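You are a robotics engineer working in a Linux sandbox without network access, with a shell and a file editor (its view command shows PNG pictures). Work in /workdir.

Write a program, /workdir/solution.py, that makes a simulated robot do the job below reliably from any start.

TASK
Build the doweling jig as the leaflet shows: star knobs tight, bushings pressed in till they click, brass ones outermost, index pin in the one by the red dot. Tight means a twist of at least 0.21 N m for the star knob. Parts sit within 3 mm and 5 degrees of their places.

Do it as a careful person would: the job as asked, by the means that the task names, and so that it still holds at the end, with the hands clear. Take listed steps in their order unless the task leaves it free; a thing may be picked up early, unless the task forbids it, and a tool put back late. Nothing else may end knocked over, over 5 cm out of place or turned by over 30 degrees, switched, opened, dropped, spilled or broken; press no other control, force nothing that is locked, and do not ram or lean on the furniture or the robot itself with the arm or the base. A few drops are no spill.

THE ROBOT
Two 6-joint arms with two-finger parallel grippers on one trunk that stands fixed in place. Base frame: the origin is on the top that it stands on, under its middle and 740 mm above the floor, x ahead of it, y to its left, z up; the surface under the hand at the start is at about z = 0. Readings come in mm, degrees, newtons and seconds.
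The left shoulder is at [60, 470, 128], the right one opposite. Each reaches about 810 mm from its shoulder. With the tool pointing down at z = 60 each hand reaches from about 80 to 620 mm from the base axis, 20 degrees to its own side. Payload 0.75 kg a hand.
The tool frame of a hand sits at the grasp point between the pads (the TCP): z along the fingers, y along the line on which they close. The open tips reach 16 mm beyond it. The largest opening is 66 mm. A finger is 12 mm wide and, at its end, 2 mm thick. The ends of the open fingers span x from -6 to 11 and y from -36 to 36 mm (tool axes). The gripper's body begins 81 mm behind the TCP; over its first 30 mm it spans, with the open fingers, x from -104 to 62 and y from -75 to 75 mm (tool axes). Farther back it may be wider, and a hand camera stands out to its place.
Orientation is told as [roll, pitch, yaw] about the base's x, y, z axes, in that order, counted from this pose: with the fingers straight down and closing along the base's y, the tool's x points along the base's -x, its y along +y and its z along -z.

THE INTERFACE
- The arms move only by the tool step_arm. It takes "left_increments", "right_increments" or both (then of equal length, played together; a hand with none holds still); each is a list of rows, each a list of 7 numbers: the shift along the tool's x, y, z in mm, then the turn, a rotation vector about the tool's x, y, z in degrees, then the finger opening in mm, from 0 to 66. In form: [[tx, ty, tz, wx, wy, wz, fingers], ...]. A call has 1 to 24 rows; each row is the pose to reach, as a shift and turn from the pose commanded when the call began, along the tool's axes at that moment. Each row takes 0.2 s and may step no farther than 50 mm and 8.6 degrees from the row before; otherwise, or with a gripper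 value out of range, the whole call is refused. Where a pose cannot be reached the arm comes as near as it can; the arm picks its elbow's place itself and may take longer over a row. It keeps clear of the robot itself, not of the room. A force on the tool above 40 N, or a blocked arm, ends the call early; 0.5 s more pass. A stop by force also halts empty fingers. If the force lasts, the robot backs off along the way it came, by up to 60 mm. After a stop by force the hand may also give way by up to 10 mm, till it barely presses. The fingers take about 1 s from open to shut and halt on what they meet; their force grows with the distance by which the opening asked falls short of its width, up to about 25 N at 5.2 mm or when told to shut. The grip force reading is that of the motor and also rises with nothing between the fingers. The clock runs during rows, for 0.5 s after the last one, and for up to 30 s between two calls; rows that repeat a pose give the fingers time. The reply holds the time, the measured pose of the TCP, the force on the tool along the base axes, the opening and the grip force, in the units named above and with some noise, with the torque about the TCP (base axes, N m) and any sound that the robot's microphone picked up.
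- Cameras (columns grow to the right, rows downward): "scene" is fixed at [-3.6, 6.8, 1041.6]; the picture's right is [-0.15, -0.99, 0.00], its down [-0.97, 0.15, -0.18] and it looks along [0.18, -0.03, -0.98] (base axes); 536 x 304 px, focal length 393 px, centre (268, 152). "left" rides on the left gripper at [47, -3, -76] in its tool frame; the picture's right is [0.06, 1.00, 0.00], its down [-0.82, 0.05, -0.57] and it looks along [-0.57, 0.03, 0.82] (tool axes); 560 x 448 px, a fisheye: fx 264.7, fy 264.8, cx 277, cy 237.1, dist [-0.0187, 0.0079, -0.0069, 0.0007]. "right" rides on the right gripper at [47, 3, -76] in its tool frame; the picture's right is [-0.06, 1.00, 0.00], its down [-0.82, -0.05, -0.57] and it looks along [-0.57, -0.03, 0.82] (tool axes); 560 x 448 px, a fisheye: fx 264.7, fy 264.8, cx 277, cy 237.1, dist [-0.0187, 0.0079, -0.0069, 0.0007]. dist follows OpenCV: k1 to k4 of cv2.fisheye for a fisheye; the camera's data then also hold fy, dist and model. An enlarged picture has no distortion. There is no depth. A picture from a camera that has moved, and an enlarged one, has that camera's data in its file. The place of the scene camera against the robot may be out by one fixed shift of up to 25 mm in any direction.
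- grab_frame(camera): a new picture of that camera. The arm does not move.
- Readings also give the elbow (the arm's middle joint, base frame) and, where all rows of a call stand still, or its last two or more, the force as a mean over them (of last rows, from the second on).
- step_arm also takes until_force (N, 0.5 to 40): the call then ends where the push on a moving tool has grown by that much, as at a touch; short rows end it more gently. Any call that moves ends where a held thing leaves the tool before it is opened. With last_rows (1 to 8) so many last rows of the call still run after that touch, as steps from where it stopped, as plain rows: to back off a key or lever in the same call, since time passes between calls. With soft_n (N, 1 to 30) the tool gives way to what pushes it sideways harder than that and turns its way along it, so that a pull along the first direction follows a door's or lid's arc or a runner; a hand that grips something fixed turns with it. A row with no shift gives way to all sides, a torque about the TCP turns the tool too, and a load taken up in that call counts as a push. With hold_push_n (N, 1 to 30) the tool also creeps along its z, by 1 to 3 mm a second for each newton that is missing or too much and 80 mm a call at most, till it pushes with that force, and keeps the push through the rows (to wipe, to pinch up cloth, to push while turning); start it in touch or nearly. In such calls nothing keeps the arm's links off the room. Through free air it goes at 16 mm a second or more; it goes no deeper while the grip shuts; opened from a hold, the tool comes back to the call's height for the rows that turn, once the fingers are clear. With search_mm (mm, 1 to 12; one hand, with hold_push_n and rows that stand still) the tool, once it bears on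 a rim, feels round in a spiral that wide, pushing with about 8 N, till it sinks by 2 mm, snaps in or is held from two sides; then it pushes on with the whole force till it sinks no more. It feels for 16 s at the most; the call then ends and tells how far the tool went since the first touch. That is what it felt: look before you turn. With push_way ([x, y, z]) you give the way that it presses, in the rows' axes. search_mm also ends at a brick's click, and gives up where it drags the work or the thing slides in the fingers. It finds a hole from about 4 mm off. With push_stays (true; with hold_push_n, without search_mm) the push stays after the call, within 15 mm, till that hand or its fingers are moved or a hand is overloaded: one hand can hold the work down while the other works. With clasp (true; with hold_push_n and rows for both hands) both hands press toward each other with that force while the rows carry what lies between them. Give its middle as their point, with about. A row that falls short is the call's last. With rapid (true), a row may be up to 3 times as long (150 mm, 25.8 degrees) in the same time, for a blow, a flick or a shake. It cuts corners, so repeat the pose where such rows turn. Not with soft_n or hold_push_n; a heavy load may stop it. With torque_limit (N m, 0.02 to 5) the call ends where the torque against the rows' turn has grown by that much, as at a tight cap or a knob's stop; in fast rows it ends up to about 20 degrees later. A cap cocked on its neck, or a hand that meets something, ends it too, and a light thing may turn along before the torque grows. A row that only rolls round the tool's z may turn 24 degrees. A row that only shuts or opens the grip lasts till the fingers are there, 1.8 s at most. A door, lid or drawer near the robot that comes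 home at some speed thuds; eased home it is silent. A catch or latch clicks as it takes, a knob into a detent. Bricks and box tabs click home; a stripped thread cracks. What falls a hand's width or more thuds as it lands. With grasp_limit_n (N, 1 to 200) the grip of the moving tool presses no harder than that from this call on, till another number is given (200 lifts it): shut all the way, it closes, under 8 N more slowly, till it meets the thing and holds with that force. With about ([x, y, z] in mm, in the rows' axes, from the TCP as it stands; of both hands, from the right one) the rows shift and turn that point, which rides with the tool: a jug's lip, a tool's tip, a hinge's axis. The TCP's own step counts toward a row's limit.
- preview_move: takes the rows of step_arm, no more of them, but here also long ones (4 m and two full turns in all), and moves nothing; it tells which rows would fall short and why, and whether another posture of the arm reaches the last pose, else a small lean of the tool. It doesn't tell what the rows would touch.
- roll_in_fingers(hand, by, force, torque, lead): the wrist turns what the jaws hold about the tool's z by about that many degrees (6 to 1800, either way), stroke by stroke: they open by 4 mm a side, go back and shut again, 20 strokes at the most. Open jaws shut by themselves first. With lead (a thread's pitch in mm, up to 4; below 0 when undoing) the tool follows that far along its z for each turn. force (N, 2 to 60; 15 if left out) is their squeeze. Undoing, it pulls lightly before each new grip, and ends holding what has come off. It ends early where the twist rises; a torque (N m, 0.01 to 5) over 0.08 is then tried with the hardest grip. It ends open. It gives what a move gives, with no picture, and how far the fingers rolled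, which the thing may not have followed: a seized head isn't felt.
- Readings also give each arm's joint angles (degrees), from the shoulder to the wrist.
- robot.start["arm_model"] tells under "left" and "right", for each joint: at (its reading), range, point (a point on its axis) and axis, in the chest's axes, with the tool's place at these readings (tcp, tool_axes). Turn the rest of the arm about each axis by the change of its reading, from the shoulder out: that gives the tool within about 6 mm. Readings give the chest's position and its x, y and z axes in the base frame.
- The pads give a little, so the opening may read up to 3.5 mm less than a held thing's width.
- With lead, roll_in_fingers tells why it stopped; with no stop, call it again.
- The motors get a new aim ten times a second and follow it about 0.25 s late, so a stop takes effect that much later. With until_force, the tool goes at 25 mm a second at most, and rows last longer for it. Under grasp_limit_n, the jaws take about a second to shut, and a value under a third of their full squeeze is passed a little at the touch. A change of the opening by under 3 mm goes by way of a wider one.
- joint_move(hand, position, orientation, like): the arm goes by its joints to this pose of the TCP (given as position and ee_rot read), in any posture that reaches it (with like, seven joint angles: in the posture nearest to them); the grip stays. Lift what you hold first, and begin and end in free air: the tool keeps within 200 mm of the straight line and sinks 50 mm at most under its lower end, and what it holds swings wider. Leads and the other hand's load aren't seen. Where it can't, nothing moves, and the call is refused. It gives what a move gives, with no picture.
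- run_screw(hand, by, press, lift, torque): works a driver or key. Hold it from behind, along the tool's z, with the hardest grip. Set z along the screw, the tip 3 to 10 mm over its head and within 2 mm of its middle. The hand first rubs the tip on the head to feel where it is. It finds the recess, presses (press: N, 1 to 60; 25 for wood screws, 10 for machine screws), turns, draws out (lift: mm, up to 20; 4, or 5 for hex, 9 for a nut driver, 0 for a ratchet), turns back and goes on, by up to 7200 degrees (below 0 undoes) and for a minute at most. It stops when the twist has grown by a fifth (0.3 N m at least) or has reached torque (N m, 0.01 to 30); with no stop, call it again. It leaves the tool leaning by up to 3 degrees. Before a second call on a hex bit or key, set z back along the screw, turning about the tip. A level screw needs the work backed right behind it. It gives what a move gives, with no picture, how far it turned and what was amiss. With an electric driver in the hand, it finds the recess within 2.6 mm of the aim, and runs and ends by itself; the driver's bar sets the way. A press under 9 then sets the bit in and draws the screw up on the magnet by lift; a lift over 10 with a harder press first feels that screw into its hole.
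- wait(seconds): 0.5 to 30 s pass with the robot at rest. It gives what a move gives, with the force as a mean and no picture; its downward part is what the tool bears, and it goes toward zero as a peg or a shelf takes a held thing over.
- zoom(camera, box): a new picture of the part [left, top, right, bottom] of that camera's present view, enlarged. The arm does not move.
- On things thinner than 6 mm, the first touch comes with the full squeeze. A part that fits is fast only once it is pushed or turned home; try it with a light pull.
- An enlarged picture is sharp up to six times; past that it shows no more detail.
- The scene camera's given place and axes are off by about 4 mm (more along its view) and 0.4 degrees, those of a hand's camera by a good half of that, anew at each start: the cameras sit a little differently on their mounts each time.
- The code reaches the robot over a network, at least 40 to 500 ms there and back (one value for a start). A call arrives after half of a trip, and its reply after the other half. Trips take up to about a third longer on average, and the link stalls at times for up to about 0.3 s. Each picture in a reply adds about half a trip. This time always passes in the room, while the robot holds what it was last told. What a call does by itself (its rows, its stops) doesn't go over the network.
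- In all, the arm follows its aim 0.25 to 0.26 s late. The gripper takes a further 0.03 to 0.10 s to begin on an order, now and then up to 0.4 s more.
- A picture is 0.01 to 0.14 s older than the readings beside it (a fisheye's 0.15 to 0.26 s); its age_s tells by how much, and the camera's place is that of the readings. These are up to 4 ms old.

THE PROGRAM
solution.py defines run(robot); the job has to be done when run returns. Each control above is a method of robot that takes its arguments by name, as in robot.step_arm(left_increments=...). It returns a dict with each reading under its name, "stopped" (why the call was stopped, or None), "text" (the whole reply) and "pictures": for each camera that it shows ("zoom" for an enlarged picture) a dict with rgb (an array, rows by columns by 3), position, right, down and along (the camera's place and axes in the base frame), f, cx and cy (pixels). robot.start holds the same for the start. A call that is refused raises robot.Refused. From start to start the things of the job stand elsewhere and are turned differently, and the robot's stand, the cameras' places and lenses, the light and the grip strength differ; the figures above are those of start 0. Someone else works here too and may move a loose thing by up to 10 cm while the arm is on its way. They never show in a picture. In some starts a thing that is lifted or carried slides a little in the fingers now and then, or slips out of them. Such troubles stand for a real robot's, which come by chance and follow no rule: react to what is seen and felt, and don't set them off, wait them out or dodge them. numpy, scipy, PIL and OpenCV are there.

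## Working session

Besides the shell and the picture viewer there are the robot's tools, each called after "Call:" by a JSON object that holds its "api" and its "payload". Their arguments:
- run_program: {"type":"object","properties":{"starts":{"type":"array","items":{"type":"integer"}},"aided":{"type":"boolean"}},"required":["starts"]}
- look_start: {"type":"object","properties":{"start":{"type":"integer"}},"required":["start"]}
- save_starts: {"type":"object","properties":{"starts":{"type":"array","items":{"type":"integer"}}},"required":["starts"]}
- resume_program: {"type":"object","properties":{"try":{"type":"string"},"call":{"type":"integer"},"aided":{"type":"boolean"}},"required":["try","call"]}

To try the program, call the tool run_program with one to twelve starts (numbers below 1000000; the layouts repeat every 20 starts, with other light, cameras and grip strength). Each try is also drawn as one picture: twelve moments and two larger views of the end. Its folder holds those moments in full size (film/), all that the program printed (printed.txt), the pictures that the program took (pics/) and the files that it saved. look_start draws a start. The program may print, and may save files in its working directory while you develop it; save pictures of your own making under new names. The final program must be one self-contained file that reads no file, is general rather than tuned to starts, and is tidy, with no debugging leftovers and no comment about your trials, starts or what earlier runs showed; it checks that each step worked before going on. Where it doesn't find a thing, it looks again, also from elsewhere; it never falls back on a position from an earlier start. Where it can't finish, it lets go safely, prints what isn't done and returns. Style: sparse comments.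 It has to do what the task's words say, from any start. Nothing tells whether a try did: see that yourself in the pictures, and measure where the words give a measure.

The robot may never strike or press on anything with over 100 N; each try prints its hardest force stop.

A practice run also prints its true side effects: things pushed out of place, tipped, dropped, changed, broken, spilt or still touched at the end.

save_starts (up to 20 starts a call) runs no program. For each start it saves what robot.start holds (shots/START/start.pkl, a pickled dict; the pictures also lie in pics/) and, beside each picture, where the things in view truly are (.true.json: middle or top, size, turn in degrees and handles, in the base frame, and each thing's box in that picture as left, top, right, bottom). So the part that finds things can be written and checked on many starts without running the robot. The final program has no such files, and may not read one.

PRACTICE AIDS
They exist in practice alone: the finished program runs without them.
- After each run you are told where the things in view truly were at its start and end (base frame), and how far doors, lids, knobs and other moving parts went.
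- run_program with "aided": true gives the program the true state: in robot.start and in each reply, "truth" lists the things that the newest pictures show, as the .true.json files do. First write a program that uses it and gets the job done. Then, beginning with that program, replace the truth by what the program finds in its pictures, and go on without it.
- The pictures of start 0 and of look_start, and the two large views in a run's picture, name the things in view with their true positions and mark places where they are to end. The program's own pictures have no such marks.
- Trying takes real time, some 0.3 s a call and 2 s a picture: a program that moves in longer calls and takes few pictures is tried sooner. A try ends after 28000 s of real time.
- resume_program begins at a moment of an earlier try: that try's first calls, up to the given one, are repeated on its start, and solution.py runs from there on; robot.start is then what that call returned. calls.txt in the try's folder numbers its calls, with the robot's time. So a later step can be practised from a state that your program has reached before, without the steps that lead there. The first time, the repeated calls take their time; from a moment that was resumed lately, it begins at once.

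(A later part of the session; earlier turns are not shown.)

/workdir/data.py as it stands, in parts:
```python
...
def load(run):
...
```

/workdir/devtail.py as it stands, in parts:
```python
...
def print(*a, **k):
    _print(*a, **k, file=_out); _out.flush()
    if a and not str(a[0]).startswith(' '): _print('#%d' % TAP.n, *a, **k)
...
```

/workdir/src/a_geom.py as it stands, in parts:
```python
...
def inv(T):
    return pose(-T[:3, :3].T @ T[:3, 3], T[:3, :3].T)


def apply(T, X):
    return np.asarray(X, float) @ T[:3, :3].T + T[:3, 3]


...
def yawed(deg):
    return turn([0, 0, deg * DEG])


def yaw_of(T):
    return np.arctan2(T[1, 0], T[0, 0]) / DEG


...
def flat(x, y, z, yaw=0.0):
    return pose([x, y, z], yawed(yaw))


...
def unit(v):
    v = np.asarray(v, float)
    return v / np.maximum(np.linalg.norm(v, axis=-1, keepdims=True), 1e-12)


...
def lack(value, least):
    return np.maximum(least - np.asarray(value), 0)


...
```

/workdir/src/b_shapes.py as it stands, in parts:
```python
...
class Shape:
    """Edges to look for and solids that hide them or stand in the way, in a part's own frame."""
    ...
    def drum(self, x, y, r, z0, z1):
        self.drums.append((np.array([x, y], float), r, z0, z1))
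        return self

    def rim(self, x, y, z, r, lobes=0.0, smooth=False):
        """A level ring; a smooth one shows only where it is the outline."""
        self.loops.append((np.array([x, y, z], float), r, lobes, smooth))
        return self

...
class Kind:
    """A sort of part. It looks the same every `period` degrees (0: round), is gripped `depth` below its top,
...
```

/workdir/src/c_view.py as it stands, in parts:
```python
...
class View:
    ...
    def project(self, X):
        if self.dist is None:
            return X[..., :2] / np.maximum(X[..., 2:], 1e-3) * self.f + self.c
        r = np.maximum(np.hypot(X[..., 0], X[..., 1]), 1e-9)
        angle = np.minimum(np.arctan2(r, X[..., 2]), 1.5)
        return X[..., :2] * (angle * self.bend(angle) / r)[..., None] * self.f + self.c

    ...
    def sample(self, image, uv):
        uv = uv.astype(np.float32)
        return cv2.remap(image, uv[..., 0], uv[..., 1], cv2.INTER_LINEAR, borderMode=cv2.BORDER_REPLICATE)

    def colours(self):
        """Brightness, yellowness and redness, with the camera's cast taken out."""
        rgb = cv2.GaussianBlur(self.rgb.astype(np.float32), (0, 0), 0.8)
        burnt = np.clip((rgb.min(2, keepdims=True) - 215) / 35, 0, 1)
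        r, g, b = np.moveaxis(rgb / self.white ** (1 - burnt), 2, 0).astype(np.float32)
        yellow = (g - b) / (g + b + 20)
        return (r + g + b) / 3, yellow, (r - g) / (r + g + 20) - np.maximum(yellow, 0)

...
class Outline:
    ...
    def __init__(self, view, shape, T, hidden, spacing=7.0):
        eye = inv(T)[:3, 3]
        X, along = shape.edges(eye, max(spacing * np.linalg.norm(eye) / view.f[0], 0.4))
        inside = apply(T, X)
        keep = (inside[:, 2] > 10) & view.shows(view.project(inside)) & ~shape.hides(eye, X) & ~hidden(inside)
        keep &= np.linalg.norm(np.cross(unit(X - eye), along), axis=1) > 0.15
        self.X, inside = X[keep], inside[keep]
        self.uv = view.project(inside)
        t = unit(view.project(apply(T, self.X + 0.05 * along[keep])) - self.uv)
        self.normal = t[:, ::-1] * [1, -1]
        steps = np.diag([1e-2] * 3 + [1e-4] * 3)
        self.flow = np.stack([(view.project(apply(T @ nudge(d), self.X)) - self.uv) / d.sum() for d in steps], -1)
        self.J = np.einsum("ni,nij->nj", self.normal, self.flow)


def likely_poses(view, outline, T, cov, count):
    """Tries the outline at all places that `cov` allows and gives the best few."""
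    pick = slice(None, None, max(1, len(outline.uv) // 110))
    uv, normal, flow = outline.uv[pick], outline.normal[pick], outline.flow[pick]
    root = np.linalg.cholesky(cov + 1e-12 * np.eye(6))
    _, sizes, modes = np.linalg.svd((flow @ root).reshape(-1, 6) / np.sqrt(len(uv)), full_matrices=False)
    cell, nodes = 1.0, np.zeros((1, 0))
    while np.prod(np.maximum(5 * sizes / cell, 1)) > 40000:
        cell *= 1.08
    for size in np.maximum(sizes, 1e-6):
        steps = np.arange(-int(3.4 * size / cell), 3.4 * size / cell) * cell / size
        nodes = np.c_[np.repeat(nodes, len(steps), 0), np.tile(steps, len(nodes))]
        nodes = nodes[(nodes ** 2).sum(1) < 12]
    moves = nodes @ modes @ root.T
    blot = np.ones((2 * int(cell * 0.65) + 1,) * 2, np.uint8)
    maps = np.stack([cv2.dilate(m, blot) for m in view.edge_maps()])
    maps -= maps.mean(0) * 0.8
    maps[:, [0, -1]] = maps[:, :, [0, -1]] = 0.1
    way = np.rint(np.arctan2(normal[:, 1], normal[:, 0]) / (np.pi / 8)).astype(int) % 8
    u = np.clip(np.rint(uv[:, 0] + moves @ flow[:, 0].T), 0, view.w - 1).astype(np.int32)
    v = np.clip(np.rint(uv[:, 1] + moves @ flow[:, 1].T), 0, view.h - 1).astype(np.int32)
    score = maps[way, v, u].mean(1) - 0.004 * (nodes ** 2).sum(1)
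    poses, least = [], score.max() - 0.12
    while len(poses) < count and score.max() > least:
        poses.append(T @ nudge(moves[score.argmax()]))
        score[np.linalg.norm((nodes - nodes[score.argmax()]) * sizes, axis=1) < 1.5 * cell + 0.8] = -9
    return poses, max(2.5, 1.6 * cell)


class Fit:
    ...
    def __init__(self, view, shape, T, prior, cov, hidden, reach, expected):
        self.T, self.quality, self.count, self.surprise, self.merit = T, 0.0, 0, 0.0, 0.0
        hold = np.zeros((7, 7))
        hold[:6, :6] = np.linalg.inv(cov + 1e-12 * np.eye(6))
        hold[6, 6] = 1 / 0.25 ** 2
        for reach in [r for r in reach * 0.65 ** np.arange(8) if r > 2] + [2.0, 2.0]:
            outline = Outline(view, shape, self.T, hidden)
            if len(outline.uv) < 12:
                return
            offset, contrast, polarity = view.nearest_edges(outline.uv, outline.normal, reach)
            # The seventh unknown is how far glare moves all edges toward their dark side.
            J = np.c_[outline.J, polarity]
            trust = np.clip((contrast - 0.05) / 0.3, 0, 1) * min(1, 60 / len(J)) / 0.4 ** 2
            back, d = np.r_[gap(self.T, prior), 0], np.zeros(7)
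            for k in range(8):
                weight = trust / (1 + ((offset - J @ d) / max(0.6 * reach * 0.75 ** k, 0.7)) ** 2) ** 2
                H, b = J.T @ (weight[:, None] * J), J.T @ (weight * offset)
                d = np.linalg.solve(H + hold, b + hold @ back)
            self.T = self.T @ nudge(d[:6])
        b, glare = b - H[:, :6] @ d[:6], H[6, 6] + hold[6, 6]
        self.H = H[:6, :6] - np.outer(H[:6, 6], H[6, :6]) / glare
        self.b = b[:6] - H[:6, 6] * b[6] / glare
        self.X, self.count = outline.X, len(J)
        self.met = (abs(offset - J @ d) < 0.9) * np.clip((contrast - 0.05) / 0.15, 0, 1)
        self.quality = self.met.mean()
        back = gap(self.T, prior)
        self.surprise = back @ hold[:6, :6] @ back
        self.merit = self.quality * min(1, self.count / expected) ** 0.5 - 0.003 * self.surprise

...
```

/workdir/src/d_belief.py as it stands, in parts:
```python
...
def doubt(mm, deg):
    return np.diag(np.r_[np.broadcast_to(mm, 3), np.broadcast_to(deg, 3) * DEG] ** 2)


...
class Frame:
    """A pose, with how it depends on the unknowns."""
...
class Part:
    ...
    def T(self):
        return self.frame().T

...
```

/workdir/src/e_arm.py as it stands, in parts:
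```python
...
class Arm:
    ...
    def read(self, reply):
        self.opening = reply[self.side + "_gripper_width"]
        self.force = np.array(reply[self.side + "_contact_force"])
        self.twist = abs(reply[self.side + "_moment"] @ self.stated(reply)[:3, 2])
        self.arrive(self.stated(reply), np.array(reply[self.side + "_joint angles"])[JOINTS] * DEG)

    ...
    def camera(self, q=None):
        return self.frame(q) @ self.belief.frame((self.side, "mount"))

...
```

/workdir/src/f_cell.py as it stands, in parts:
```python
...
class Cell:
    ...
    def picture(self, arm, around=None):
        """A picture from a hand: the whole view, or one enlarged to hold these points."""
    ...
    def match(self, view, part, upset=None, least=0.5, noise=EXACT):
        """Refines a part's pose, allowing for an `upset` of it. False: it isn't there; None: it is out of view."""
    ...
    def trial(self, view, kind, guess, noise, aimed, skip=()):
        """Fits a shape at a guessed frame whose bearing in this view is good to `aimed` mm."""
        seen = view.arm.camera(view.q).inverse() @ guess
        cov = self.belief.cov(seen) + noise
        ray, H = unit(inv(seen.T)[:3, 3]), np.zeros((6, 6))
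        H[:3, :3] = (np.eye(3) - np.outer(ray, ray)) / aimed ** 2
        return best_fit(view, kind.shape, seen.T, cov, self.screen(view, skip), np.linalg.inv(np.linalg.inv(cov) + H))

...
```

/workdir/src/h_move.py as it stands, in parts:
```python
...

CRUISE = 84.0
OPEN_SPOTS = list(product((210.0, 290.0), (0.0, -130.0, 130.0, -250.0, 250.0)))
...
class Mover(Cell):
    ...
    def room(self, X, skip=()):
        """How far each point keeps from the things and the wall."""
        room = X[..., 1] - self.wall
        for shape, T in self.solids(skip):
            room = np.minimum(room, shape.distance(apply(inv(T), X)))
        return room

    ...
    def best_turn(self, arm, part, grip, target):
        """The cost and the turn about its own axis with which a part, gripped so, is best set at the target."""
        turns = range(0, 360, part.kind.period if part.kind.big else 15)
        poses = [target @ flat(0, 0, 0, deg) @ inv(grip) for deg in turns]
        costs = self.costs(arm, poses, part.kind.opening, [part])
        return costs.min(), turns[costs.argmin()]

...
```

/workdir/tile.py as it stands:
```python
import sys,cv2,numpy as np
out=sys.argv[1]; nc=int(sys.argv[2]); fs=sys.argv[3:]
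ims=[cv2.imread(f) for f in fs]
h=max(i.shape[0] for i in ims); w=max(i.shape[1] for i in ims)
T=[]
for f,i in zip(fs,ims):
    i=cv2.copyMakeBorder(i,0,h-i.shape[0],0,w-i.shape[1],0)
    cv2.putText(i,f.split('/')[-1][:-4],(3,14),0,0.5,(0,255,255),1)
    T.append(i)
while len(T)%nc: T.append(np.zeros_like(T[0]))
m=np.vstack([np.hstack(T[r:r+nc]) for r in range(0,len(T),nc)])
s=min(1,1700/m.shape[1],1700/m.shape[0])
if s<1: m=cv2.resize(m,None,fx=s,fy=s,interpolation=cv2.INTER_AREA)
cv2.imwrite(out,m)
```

View /workdir/view/a.png

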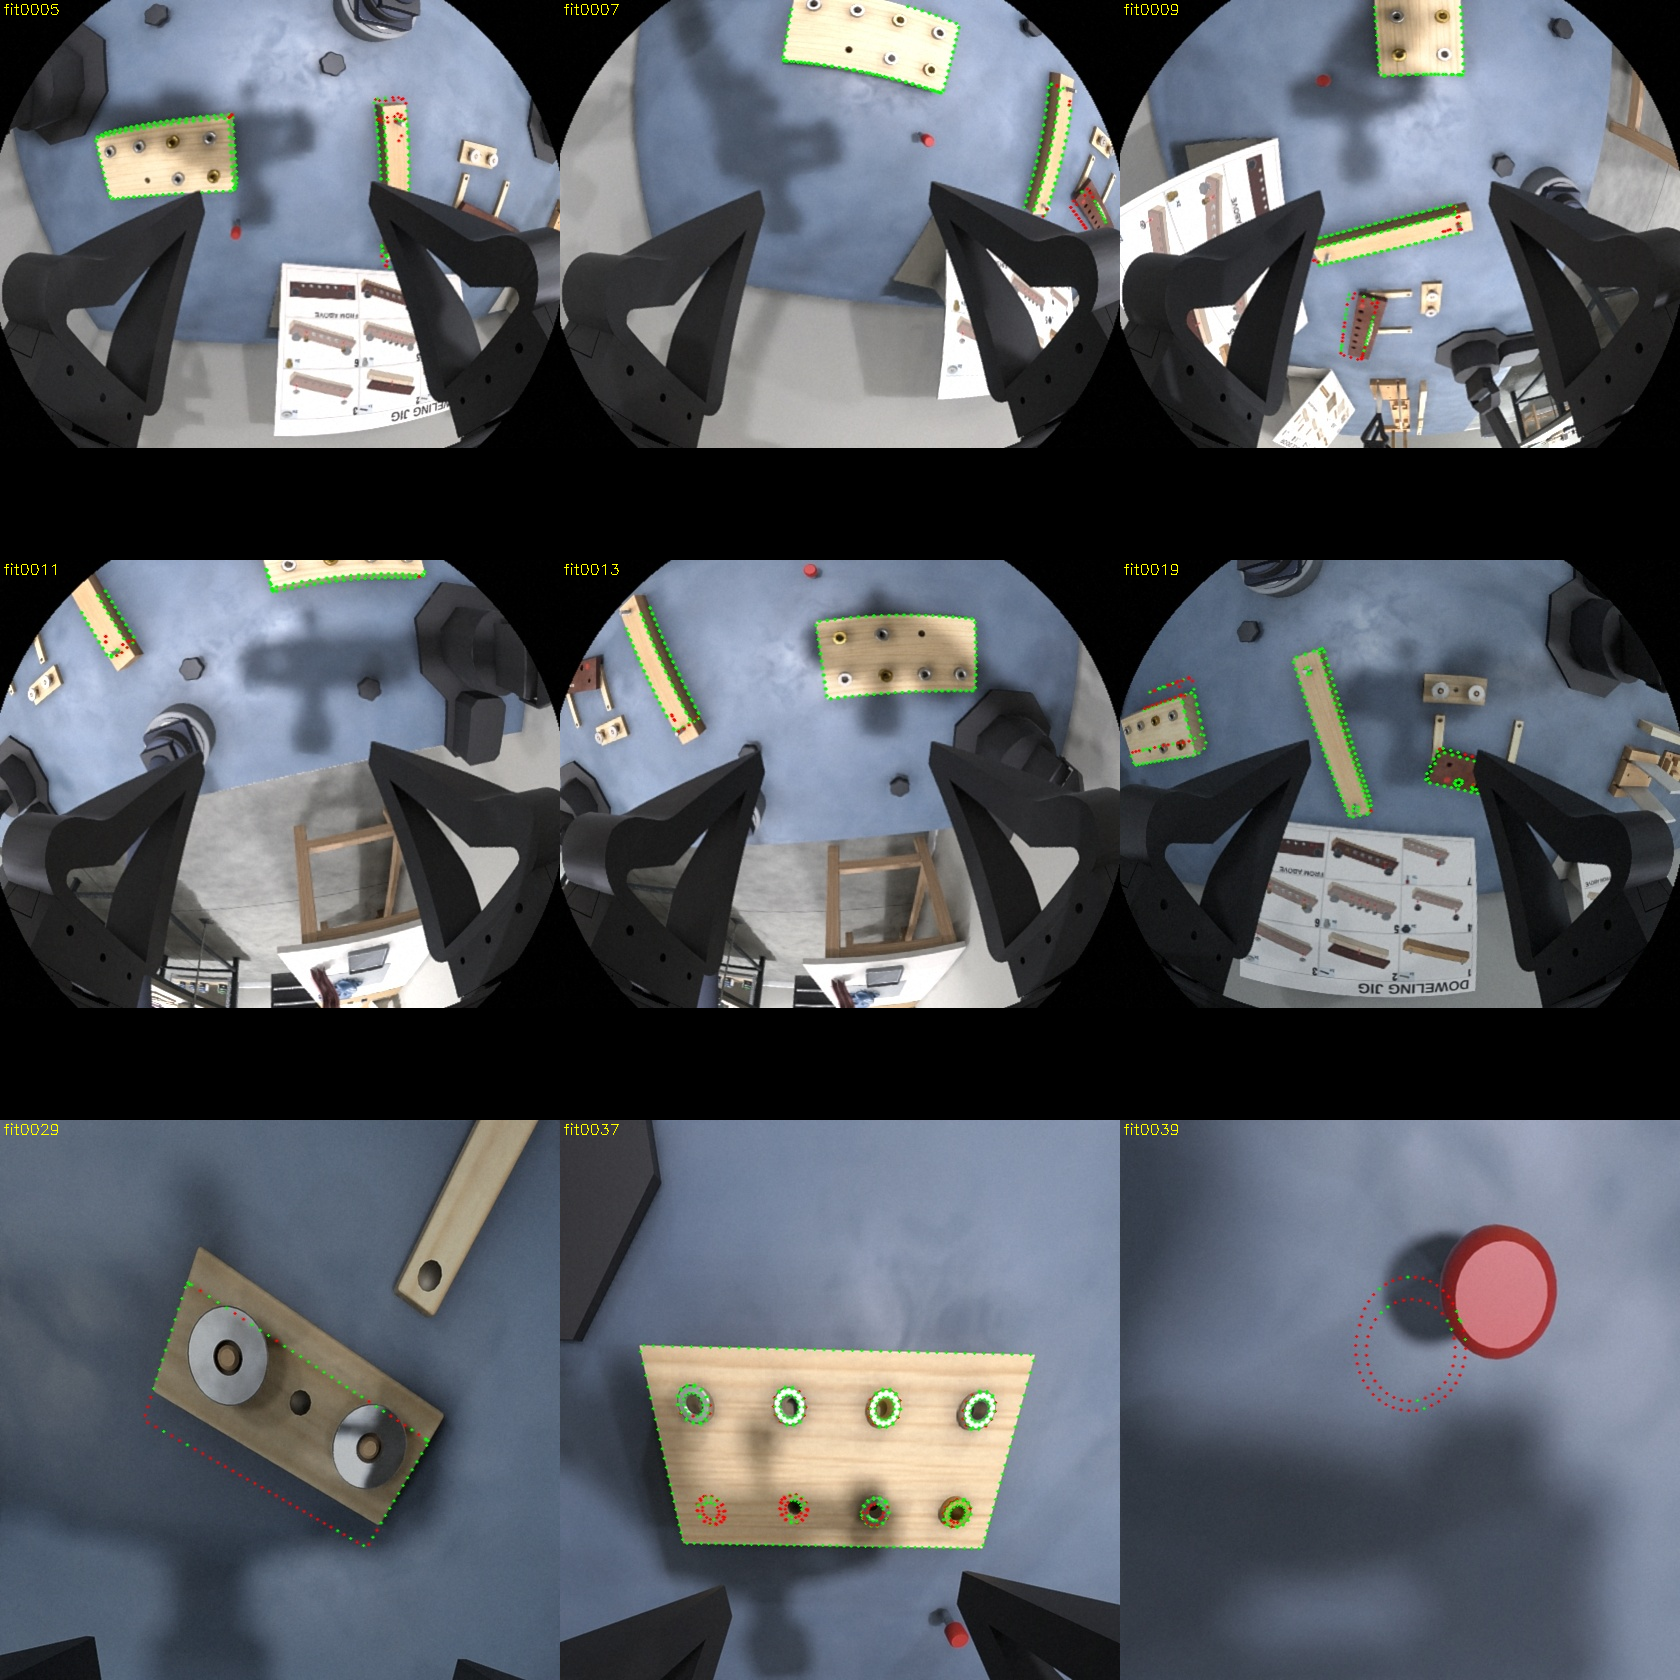

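```bash
cd /workdir; sed -i 's/s=min(1,1700\/m.shape\[1\],1700\/m.shape\[0\])/W=int(__import__("os").environ.get("W",1300)); s=min(1,W\/m.shape[1],W\/m.shape[0])/; s/fs=sys.argv\[3:\]/fs=[f for f in sys.argv[3:] if __import__("os").path.exists(f)]/' tile.py; python tile.py view/a.png 4 runs/014_start12/fit00{38,40}.jpg runs/014_start20/fit00{41,44}.jpg runs/014_start24/fit00{38,41,45,48}.jpg
```

```text
(no output)
```

View /workdir/view/a.png

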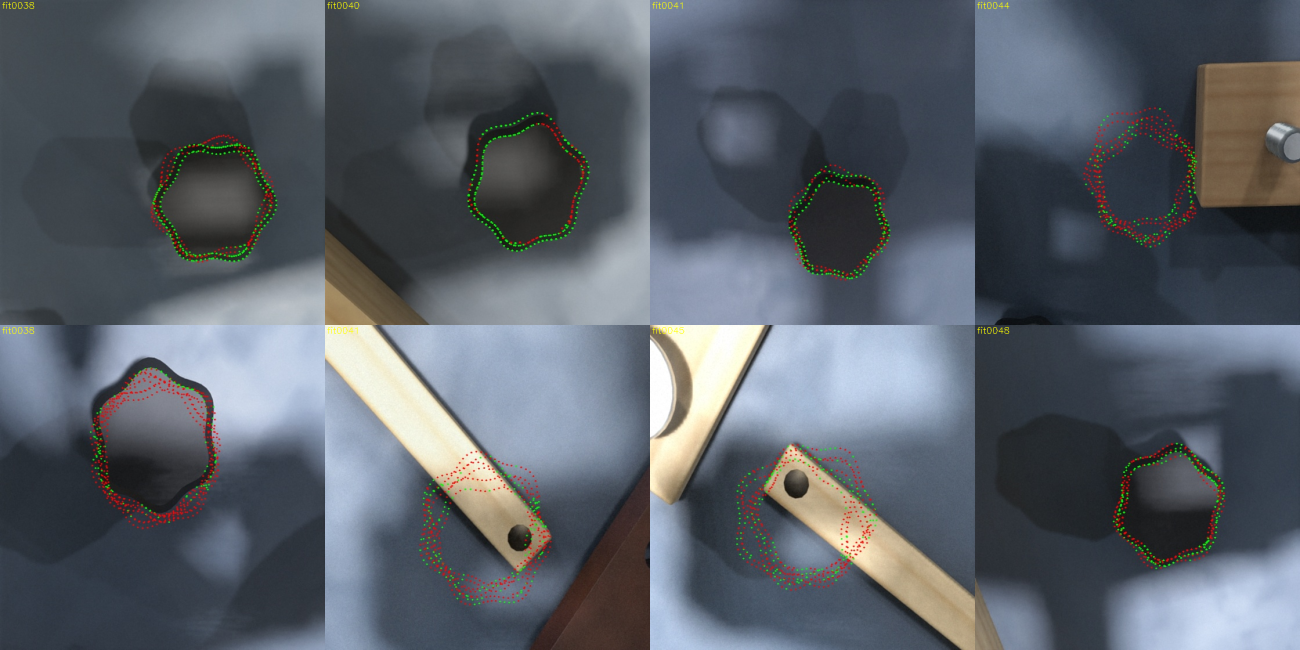

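```bash
cd /workdir; python - <<'E'
def sub(f,a,b,n=1):
    s=open(f).read(); assert a in s,(f,a); open(f,'w').write(s.replace(a,b,n))
f='src/c_view.py'
sub(f,'''        self.J = np.einsum("ni,nij->nj", self.normal, self.flow)
''','''        self.J = np.einsum("ni,nij->nj", self.normal, self.flow)
        # The few points on a bar's ends count as much as the many on its sides.
        across = unit(self.J[:, :2])
        share = ((across @ np.linalg.inv(across.T @ across + 5 * np.eye(2))) * across).sum(1) + 1e-9
        self.share = share / max(share.sum(), 1e-9)
''')
sub(f,'''    pick = slice(None, None, max(1, len(outline.uv) // 110))
    uv, normal''','''    pick = np.searchsorted(np.cumsum(outline.share), (np.arange(110) + 0.5) / 110)
    uv, normal''')
sub(f,"self.quality = self.met.mean()","self.quality = self.met @ outline.share")
f='src/h_move.py'
sub(f,"room = X[..., 1] - self.wall\n","room = np.minimum(X[..., 1] - self.wall, FAR_EDGE - X[..., 0])\n")
sub(f,"CRUISE = 84.0","CRUISE, FAR_EDGE = 84.0, 600.0")
sub(f,"things and the wall.","things and the walls.")
sub(f,'''        poses = [target @ flat(0, 0, 0, deg) @ inv(grip) for deg in turns]''','''        poses = [target @ flat(0, 0, lack(part.kind.height - part.kind.depth, 2), deg) @ inv(grip) for deg in turns]''')
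E
cat > off.py <<'E'
"""offline: load a checkpoint and pictures of a run"""
import pickle,sys,glob,os
_src=''.join(open(f).read() for f in sorted(glob.glob('/workdir/src/[a-z]_*.py')))
exec(_src)
np.set_printoptions(suppress=True,linewidth=200,precision=2)
class Fake:
    Refused=ValueError
    def grab_frame(s,camera): return s.reply
    def zoom(s,camera,box): return s.reply
FAKE=Fake()
class Unpick(pickle.Unpickler):
    def persistent_load(s,p): return FAKE if p=='robot' else globals()[p[6:]] if p[:5]=='class' else globals()[p[6:]].shape
def ck(run,tag): return Unpick(open(f'runs/{run}/ck_{tag}.pkl','rb')).load()[1]
_logs={}
def log(run):
    if run not in _logs: _logs[run]=pickle.load(open(f'runs/{run}/log.pkl','rb'))
    return _logs[run]
def pic(job,run,n,base=0):
    L=log(run); name,k,e=L[n-base]; last=next(x[2] for x in L[n-base::-1] if 'left_position' in x[2])
    for arm in job.arms: arm.read(last)
    (c,cam),=e['cams'].items(); f=glob.glob(f'runs/{run}/pics/{n-base:03d}_*.png')[0]
    FAKE.reply={'pictures':{x:dict(cam,rgb=cv2.imread(f)[:,:,::-1]) for x in ('left','right','zoom')}}
    return job.picture(job.left if k['camera']=='left' else job.right)
def overlay(v,fits,k=1):
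    im=cv2.resize(v.rgb,None,fx=k,fy=k,interpolation=cv2.INTER_CUBIC)[:,:,::-1].copy()
    for f in fits:
        if f is None or not f.count: continue
        for u,m in zip(v.project(apply(f.T,f.X)),f.met):
            cv2.circle(im,tuple(int(x) for x in np.round(((u+.5)*k-.5)*16)),14,(0,255,0) if m>.5 else (0,0,255),-1,cv2.LINE_AA,4)
    return im
def sheet(ims,nc,out='view/a.png',maxw=1300):
    h=max(i.shape[0] for i in ims); w=max(i.shape[1] for i in ims)
    ims=[cv2.copyMakeBorder(i,0,h-i.shape[0],0,w-i.shape[1],0) for i in ims]
    while len(ims)%nc: ims.append(ims[0]*0)
    m=np.vstack([np.hstack(ims[i:i+nc]) for i in range(0,len(ims),nc)]); s=min(1,maxw/m.shape[1],maxw/m.shape[0])
    cv2.imwrite(out,cv2.resize(m,None,fx=s,fy=s,interpolation=cv2.INTER_AREA))
def info(f): return 'none' if f is None else 'q%.2f n%d s%.0f'%(f.quality,f.count,f.surprise)
E
ls runs/014_start12 | grep ck; ls runs/014_start20 | grep ck;  ls runs/014_start24 | grep ck; ls runs/014_start12/pics | sed -n 28,40p; python - <<'E'
import json
print([t for t in json.load(open('/workdir/shots/0/pics/000_scene.true.json')) if 'knob' in str(t)][:1])
E
cat > t2.py <<'E'
exec(open('off.py').read())
for run,tag,n,i in (('014_start12',40,38,0),('014_start12',40,40,1),('014_start20',55,41,0),('014_start24',51,48,0)):
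    j=ck(run,tag if os.path.exists(f'runs/{run}/ck_{tag}.pkl') else tag-1); v=pic(j,run,n); k=j.knobs[i]; out=[]
    for sc in (1,1.01,1.02,1.03,1.04):
        sh=Shape().rim(0,0,0,14.3*sc,1.08).rim(0,0,-1.5,16*sc,1.17,True).rim(0,0,-11.4,16*sc,1.17).drum(0,0,14.7,-11.4,-1.5).drum(0,0,13.2,-11.4,0)
        kind=Kind('k',sh,24); T=flat(*k.T[:2,3],24,yaw_of(k.T))
        f=j.trial(v,kind,Frame(T),doubt([1,1,8],[.5,.5,2]),6,[k]); out.append('%.2f %s z%.1f'%(sc,info(f),(v.arm.camera(v.q).T@f.T)[2,3]))
    print(out)
for run,tag,n in (('014_start12',40,34),('014_start20',54,37),('014_start24',51,36)):
    j=ck(run,tag); v=pic(j,run,n); j.match(v,j.block); o=[]
    for b in j.steel+j.brass:
        X=apply(inv(v.arm.camera(v.q).T)@b.T,[r*yawed(d)[0] for d in range(0,360,20) for r in (1.5,3,4.5,6,7.5)])
        y=v.sample(np.dstack(v.colours()[1:]),v.project(X)[None])[0][:,0]; o.append(np.r_[y.mean(),np.percentile(y,75)])
    print(*o)
E
python t2.py
```

```text
ck_0.pkl
ck_40.pkl
ck_56.pkl
ck_77.pkl
ck_77_r.pkl
ck_79_r.pkl
ck_81_r.pkl
ck_82_r.pkl
ck_0.pkl
ck_100.pkl
ck_125_r.pkl
ck_143_r.pkl
ck_161_r.pkl
ck_181_r.pkl
ck_54.pkl
ck_72.pkl
ck_0.pkl
ck_101_r.pkl
ck_102_r.pkl
ck_51.pkl
ck_71.pkl
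ck_97.pkl
ck_97_r.pkl
ck_99_r.pkl
032_left.png
035_left.json
035_left.png
037_zoom.json
037_zoom.png
043_right.json
043_right.png
044_zoom.json
044_zoom.png
047_zoom.json
047_zoom.png
049_zoom.json
049_zoom.png
[]Traceback (most recent call last):
  File "/workdir/t2.py", line 3, in <module>
    j=ck(run,tag if os.path.exists(f'runs/{run}/ck_{tag}.pkl') else tag-1); v=pic(j,run,n); k=j.knobs[i]; out=[]
                                                                              ~~~^^^^^^^^^
  File "<string>", line 21, in pic
IndexError: list index out of range
```

```bash
cd /workdir && ls && wc -l src/*.py && cat build.py devtail.py off.py
```

```text
batch.py
build.py
calib1.py
data.py
det1.py
det2.py
det3.py
dev.py
devtail.py
dims.py
exp1.py
exp2.py
exp3.py
exp4.py
exp5.py
exp6.py
exp7.py
exphelp.py
fing.py
fitdev.py
geo.py
kin.py
lag.py
lag2.py
lag3.py
lag4.py
mosaic.py
off.py
pics
pnp.pkl
pnp_all.py
replay.py
runs
shots
solution.py
src
src_v1
start0
stops.py
t1.py
t2.py
tile.py
view
wide.pkl
wide.py
   99 src/a_geom.py
  227 src/b_shapes.py
  182 src/c_view.py
  134 src/d_belief.py
  245 src/e_arm.py
  102 src/f_cell.py
  101 src/g_search.py
  105 src/h_move.py
  174 src/i_find.py
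  323 src/j_job.py
 1692 total
import glob,sys
parts=[open(f).read() for f in sorted(glob.glob('/workdir/src/[a-z]_*.py'))]
if sys.argv[1:]:
    parts.append('\n\n'+open('/workdir/devtail.py').read())
    for a in sys.argv[2:]: parts.append('\n'+(open(a).read() if a.endswith('.py') else a)+'\n')
open('/workdir/solution.py','w').write(''.join(parts))
compile(''.join(parts),'solution.py','exec')
# ---- development harness
import pickle, os, time, sys, traceback, copyreg, builtins
np.set_printoptions(suppress=True, linewidth=200, precision=1)
LOG = []; TAP = None; _out = open('detail.txt', 'w')
_print = builtins.print
def print(*a, **k):
    _print(*a, **k, file=_out); _out.flush()
    if a and not str(a[0]).startswith(' '): _print('#%d' % TAP.n, *a, **k)
class Tap:
    def __init__(s, robot):
        s.r = robot; s.start = robot.start; s.Refused = robot.Refused; s.n = 0; s.last = robot.start
    def __getattr__(s, name):
        if name.startswith('__'): raise AttributeError(name)
        def f(**k):
            s.n += 1
            r = getattr(s.r, name)(**k)
            e = {a: b for a, b in r.items() if a != 'pictures'}
            e['cams'] = {c: {a: b for a, b in p.items() if a != 'rgb'} for c, p in r.get('pictures', {}).items()}
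            LOG.append((name, k, e))
            if 'left_position' in r:
                s.last = r
                tail = [l for l in r['text'].split('chest axes')[-1].split('\n')[1:] if l.strip() and 'stops so far' not in l and not l.startswith('stopped')]
                if tail: print('  #%d %s: %s' % (s.n, name, ' | '.join(tail)[:300]))
            if r.get('stopped'): print('  #%d %s STOP: %s' % (s.n, name, r['stopped'][:120]))
            return r
        return f
_bf = best_fit
def best_fit(view, shape, T, cov, hidden, spread=None):
    fit = _bf(view, shape, T, cov, hidden, spread)
    view.__dict__.setdefault('fits', []).append(fit)
    return fit
def fitinfo(f): return 'none' if f is None else 'q%.2f n%d s%.0f' % (f.quality, f.count, f.surprise)
_match = Cell.match
def _m(self, view, part, *a, **k):
    cam = lambda: view.arm.camera(view.q).T
    before = inv(cam()) @ part.T; n = len(view.__dict__.get('fits', []))
    ok = _match(self, view, part, *a, **k)
    d = cam()[:3, :3] @ ((inv(cam()) @ part.T)[:3, 3] - before[:3, 3])
    if ok is not None: print('  #%d match %s %s' % (view.n, part.name, 'ok ' if ok else 'BAD'), ' / '.join(map(fitinfo, view.fits[n:])), d, *(['grip', part.local[:3, 3], 'tilt %.1f' % (180 - tilt_of(part.local))] if isinstance(part.parent, Arm) else []))
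    draw_fits(view)
    return ok
Cell.match = _m
_trial = Cell.trial
def _t(self, view, kind, *a, **k):
    f = _trial(self, view, kind, *a, **k); print('  #%d trial %s' % (view.n, kind.name), fitinfo(f)); draw_fits(view); return f
Cell.trial = _t
_pic = Cell.picture
def _p(self, *a, **k):
    v = _pic(self, *a, **k); v.n = TAP.n; return v
Cell.picture = _p
def draw_fits(v):
    im = v.rgb[:, :, ::-1].copy()
    for f in v.fits:
        if f is None or not f.count: continue
        for u, m in zip(v.project(apply(f.T, f.X)), f.met):
            cv2.circle(im, tuple(int(x) for x in np.round(u * 16)), 14, (0, 255, 0) if m > .5 else (0, 0, 255), -1, cv2.LINE_AA, 4)
    cv2.imwrite('fit%04d.jpg' % v.n, im)
def report(arm, T, tip, tag):
    d = apply(arm.T, tip) - apply(T, tip); print('  #%d' % TAP.n, tag, d, gap(T, arm.T)[3:] / DEG, 'F', arm.force, 'w', arm.opening)
class Pick(pickle.Pickler):
    def persistent_id(s, o):
        if isinstance(o, Tap): return 'robot'
        if isinstance(o, type) and globals().get(o.__name__) is o and o.__module__ == Cell.__module__: return 'class ' + o.__name__
        if isinstance(o, (Shape, Kind)):
            for k, v in globals().items():
                if v is o: return 'class ' + k
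                if isinstance(v, Kind) and v.shape is o: return 'shape ' + k
class Unpick(pickle.Unpickler):
    def persistent_load(s, p): return TAP if p == 'robot' else globals()[p[6:]] if p[:5] == 'class' else globals()[p[6:]].shape
def checkpoint(obj, tag):
    with open('ck_%s.pkl' % tag, 'wb') as f:
        p = Pick(f); p.dispatch_table = {c: (lambda o: (copyreg._reconstructor, (type(o), object, None), o.__dict__)) for c in globals().values() if isinstance(c, type) and c.__module__ == Cell.__module__}
        p.dump((TAP.n, obj))
def restore(path):
    n, obj = Unpick(open(path, 'rb')).load(); TAP.n = n
    return obj
RESUME = None; UNTIL = 99
_persist, _recover, _init, _steps, _run = Job.persist, Job.recover, Job.__init__, Job.steps, run
def _ps(self, step, *a):
    self.stepno = getattr(self, 'stepno', -1) + 1
    if self.stepno >= UNTIL: raise Trouble('dev stop')
    checkpoint(self, str(TAP.n)); print(' == step %d %s call %d t %.0f' % (self.stepno, step.__name__, TAP.n, TAP.last['t']))
    r = _persist(self, step, *a)
    if self.stepno == 0: print('  found', [(p.name[:7], p.T[:3, 3].round().astype(int).tolist()) if p.known else (p.name, None) for p in self.parts], 'wall', self.wall, 'leaflets', [(T[:2, 3], round(yaw_of(T))) for s, T in self.fixtures[3:]])
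    return r
def _rc(self):
    checkpoint(self, '%d_r' % TAP.n); _recover(self)
def _in(self, robot):
    if not RESUME: return _init(self, robot)
    old = restore(RESUME); self.__dict__ = old.__dict__
    for arm in self.arms: arm.cell = self
    self.first = self.stepno; self.stepno -= 1
    if RESUME.endswith('_r.pkl'): _recover(self)
Job.persist, Job.recover, Job.__init__ = _ps, _rc, _in
Job.steps = lambda self: _steps(self)[getattr(self, 'first', 0):]
def run(robot):
    global TAP
    TAP = Tap(robot); t0 = time.time()
    LOG.append(('start', {}, {a: b for a, b in robot.start.items() if a != 'pictures'}))
    LOG[0][2]['cams0'] = {c: {a: b for a, b in p.items() if a != 'rgb'} for c, p in robot.start.get('pictures', {}).items()}
    try:
        _run(TAP)
    except Exception:
        print(traceback.format_exc()[-900:])
    finally:
        pickle.dump(LOG, open('log.pkl', 'wb'))
        print('sim %.0f s' % TAP.last.get('t', 0), 'real %.0f s' % (time.time() - t0), 'cpu %.0f s' % time.process_time())
"""offline: load a checkpoint and pictures of a run"""
import pickle,sys,glob,os
_src=''.join(open(f).read() for f in sorted(glob.glob('/workdir/src/[a-z]_*.py')))
exec(_src)
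np.set_printoptions(suppress=True,linewidth=200,precision=2)
class Fake:
    Refused=ValueError
    def grab_frame(s,camera): return s.reply
    def zoom(s,camera,box): return s.reply
FAKE=Fake()
class Unpick(pickle.Unpickler):
    def persistent_load(s,p): return FAKE if p=='robot' else globals()[p[6:]] if p[:5]=='class' else globals()[p[6:]].shape
def ck(run,tag): return Unpick(open(f'runs/{run}/ck_{tag}.pkl','rb')).load()[1]
_logs={}
def log(run):
    if run not in _logs: _logs[run]=pickle.load(open(f'runs/{run}/log.pkl','rb'))
    return _logs[run]
def pic(job,run,n,base=0):
    L=log(run); name,k,e=L[n-base]; last=next(x[2] for x in L[n-base::-1] if 'left_position' in x[2])
    for arm in job.arms: arm.read(last)
    (c,cam),=e['cams'].items(); f=glob.glob(f'runs/{run}/pics/{n-base:03d}_*.png')[0]
    FAKE.reply={'pictures':{x:dict(cam,rgb=cv2.imread(f)[:,:,::-1]) for x in ('left','right','zoom')}}
    return job.picture(job.left if k['camera']=='left' else job.right)
def overlay(v,fits,k=1):
    im=cv2.resize(v.rgb,None,fx=k,fy=k,interpolation=cv2.INTER_CUBIC)[:,:,::-1].copy()
    for f in fits:
        if f is None or not f.count: continue
        for u,m in zip(v.project(apply(f.T,f.X)),f.met):
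            cv2.circle(im,tuple(int(x) for x in np.round(((u+.5)*k-.5)*16)),14,(0,255,0) if m>.5 else (0,0,255),-1,cv2.LINE_AA,4)
    return im
def sheet(ims,nc,out='view/a.png',maxw=1300):
    h=max(i.shape[0] for i in ims); w=max(i.shape[1] for i in ims)
    ims=[cv2.copyMakeBorder(i,0,h-i.shape[0],0,w-i.shape[1],0) for i in ims]
    while len(ims)%nc: ims.append(ims[0]*0)
    m=np.vstack([np.hstack(ims[i:i+nc]) for i in range(0,len(ims),nc)]); s=min(1,maxw/m.shape[1],maxw/m.shape[0])
    cv2.imwrite(out,cv2.resize(m,None,fx=s,fy=s,interpolation=cv2.INTER_AREA))
def info(f): return 'none' if f is None else 'q%.2f n%d s%.0f'%(f.quality,f.count,f.surprise)
```

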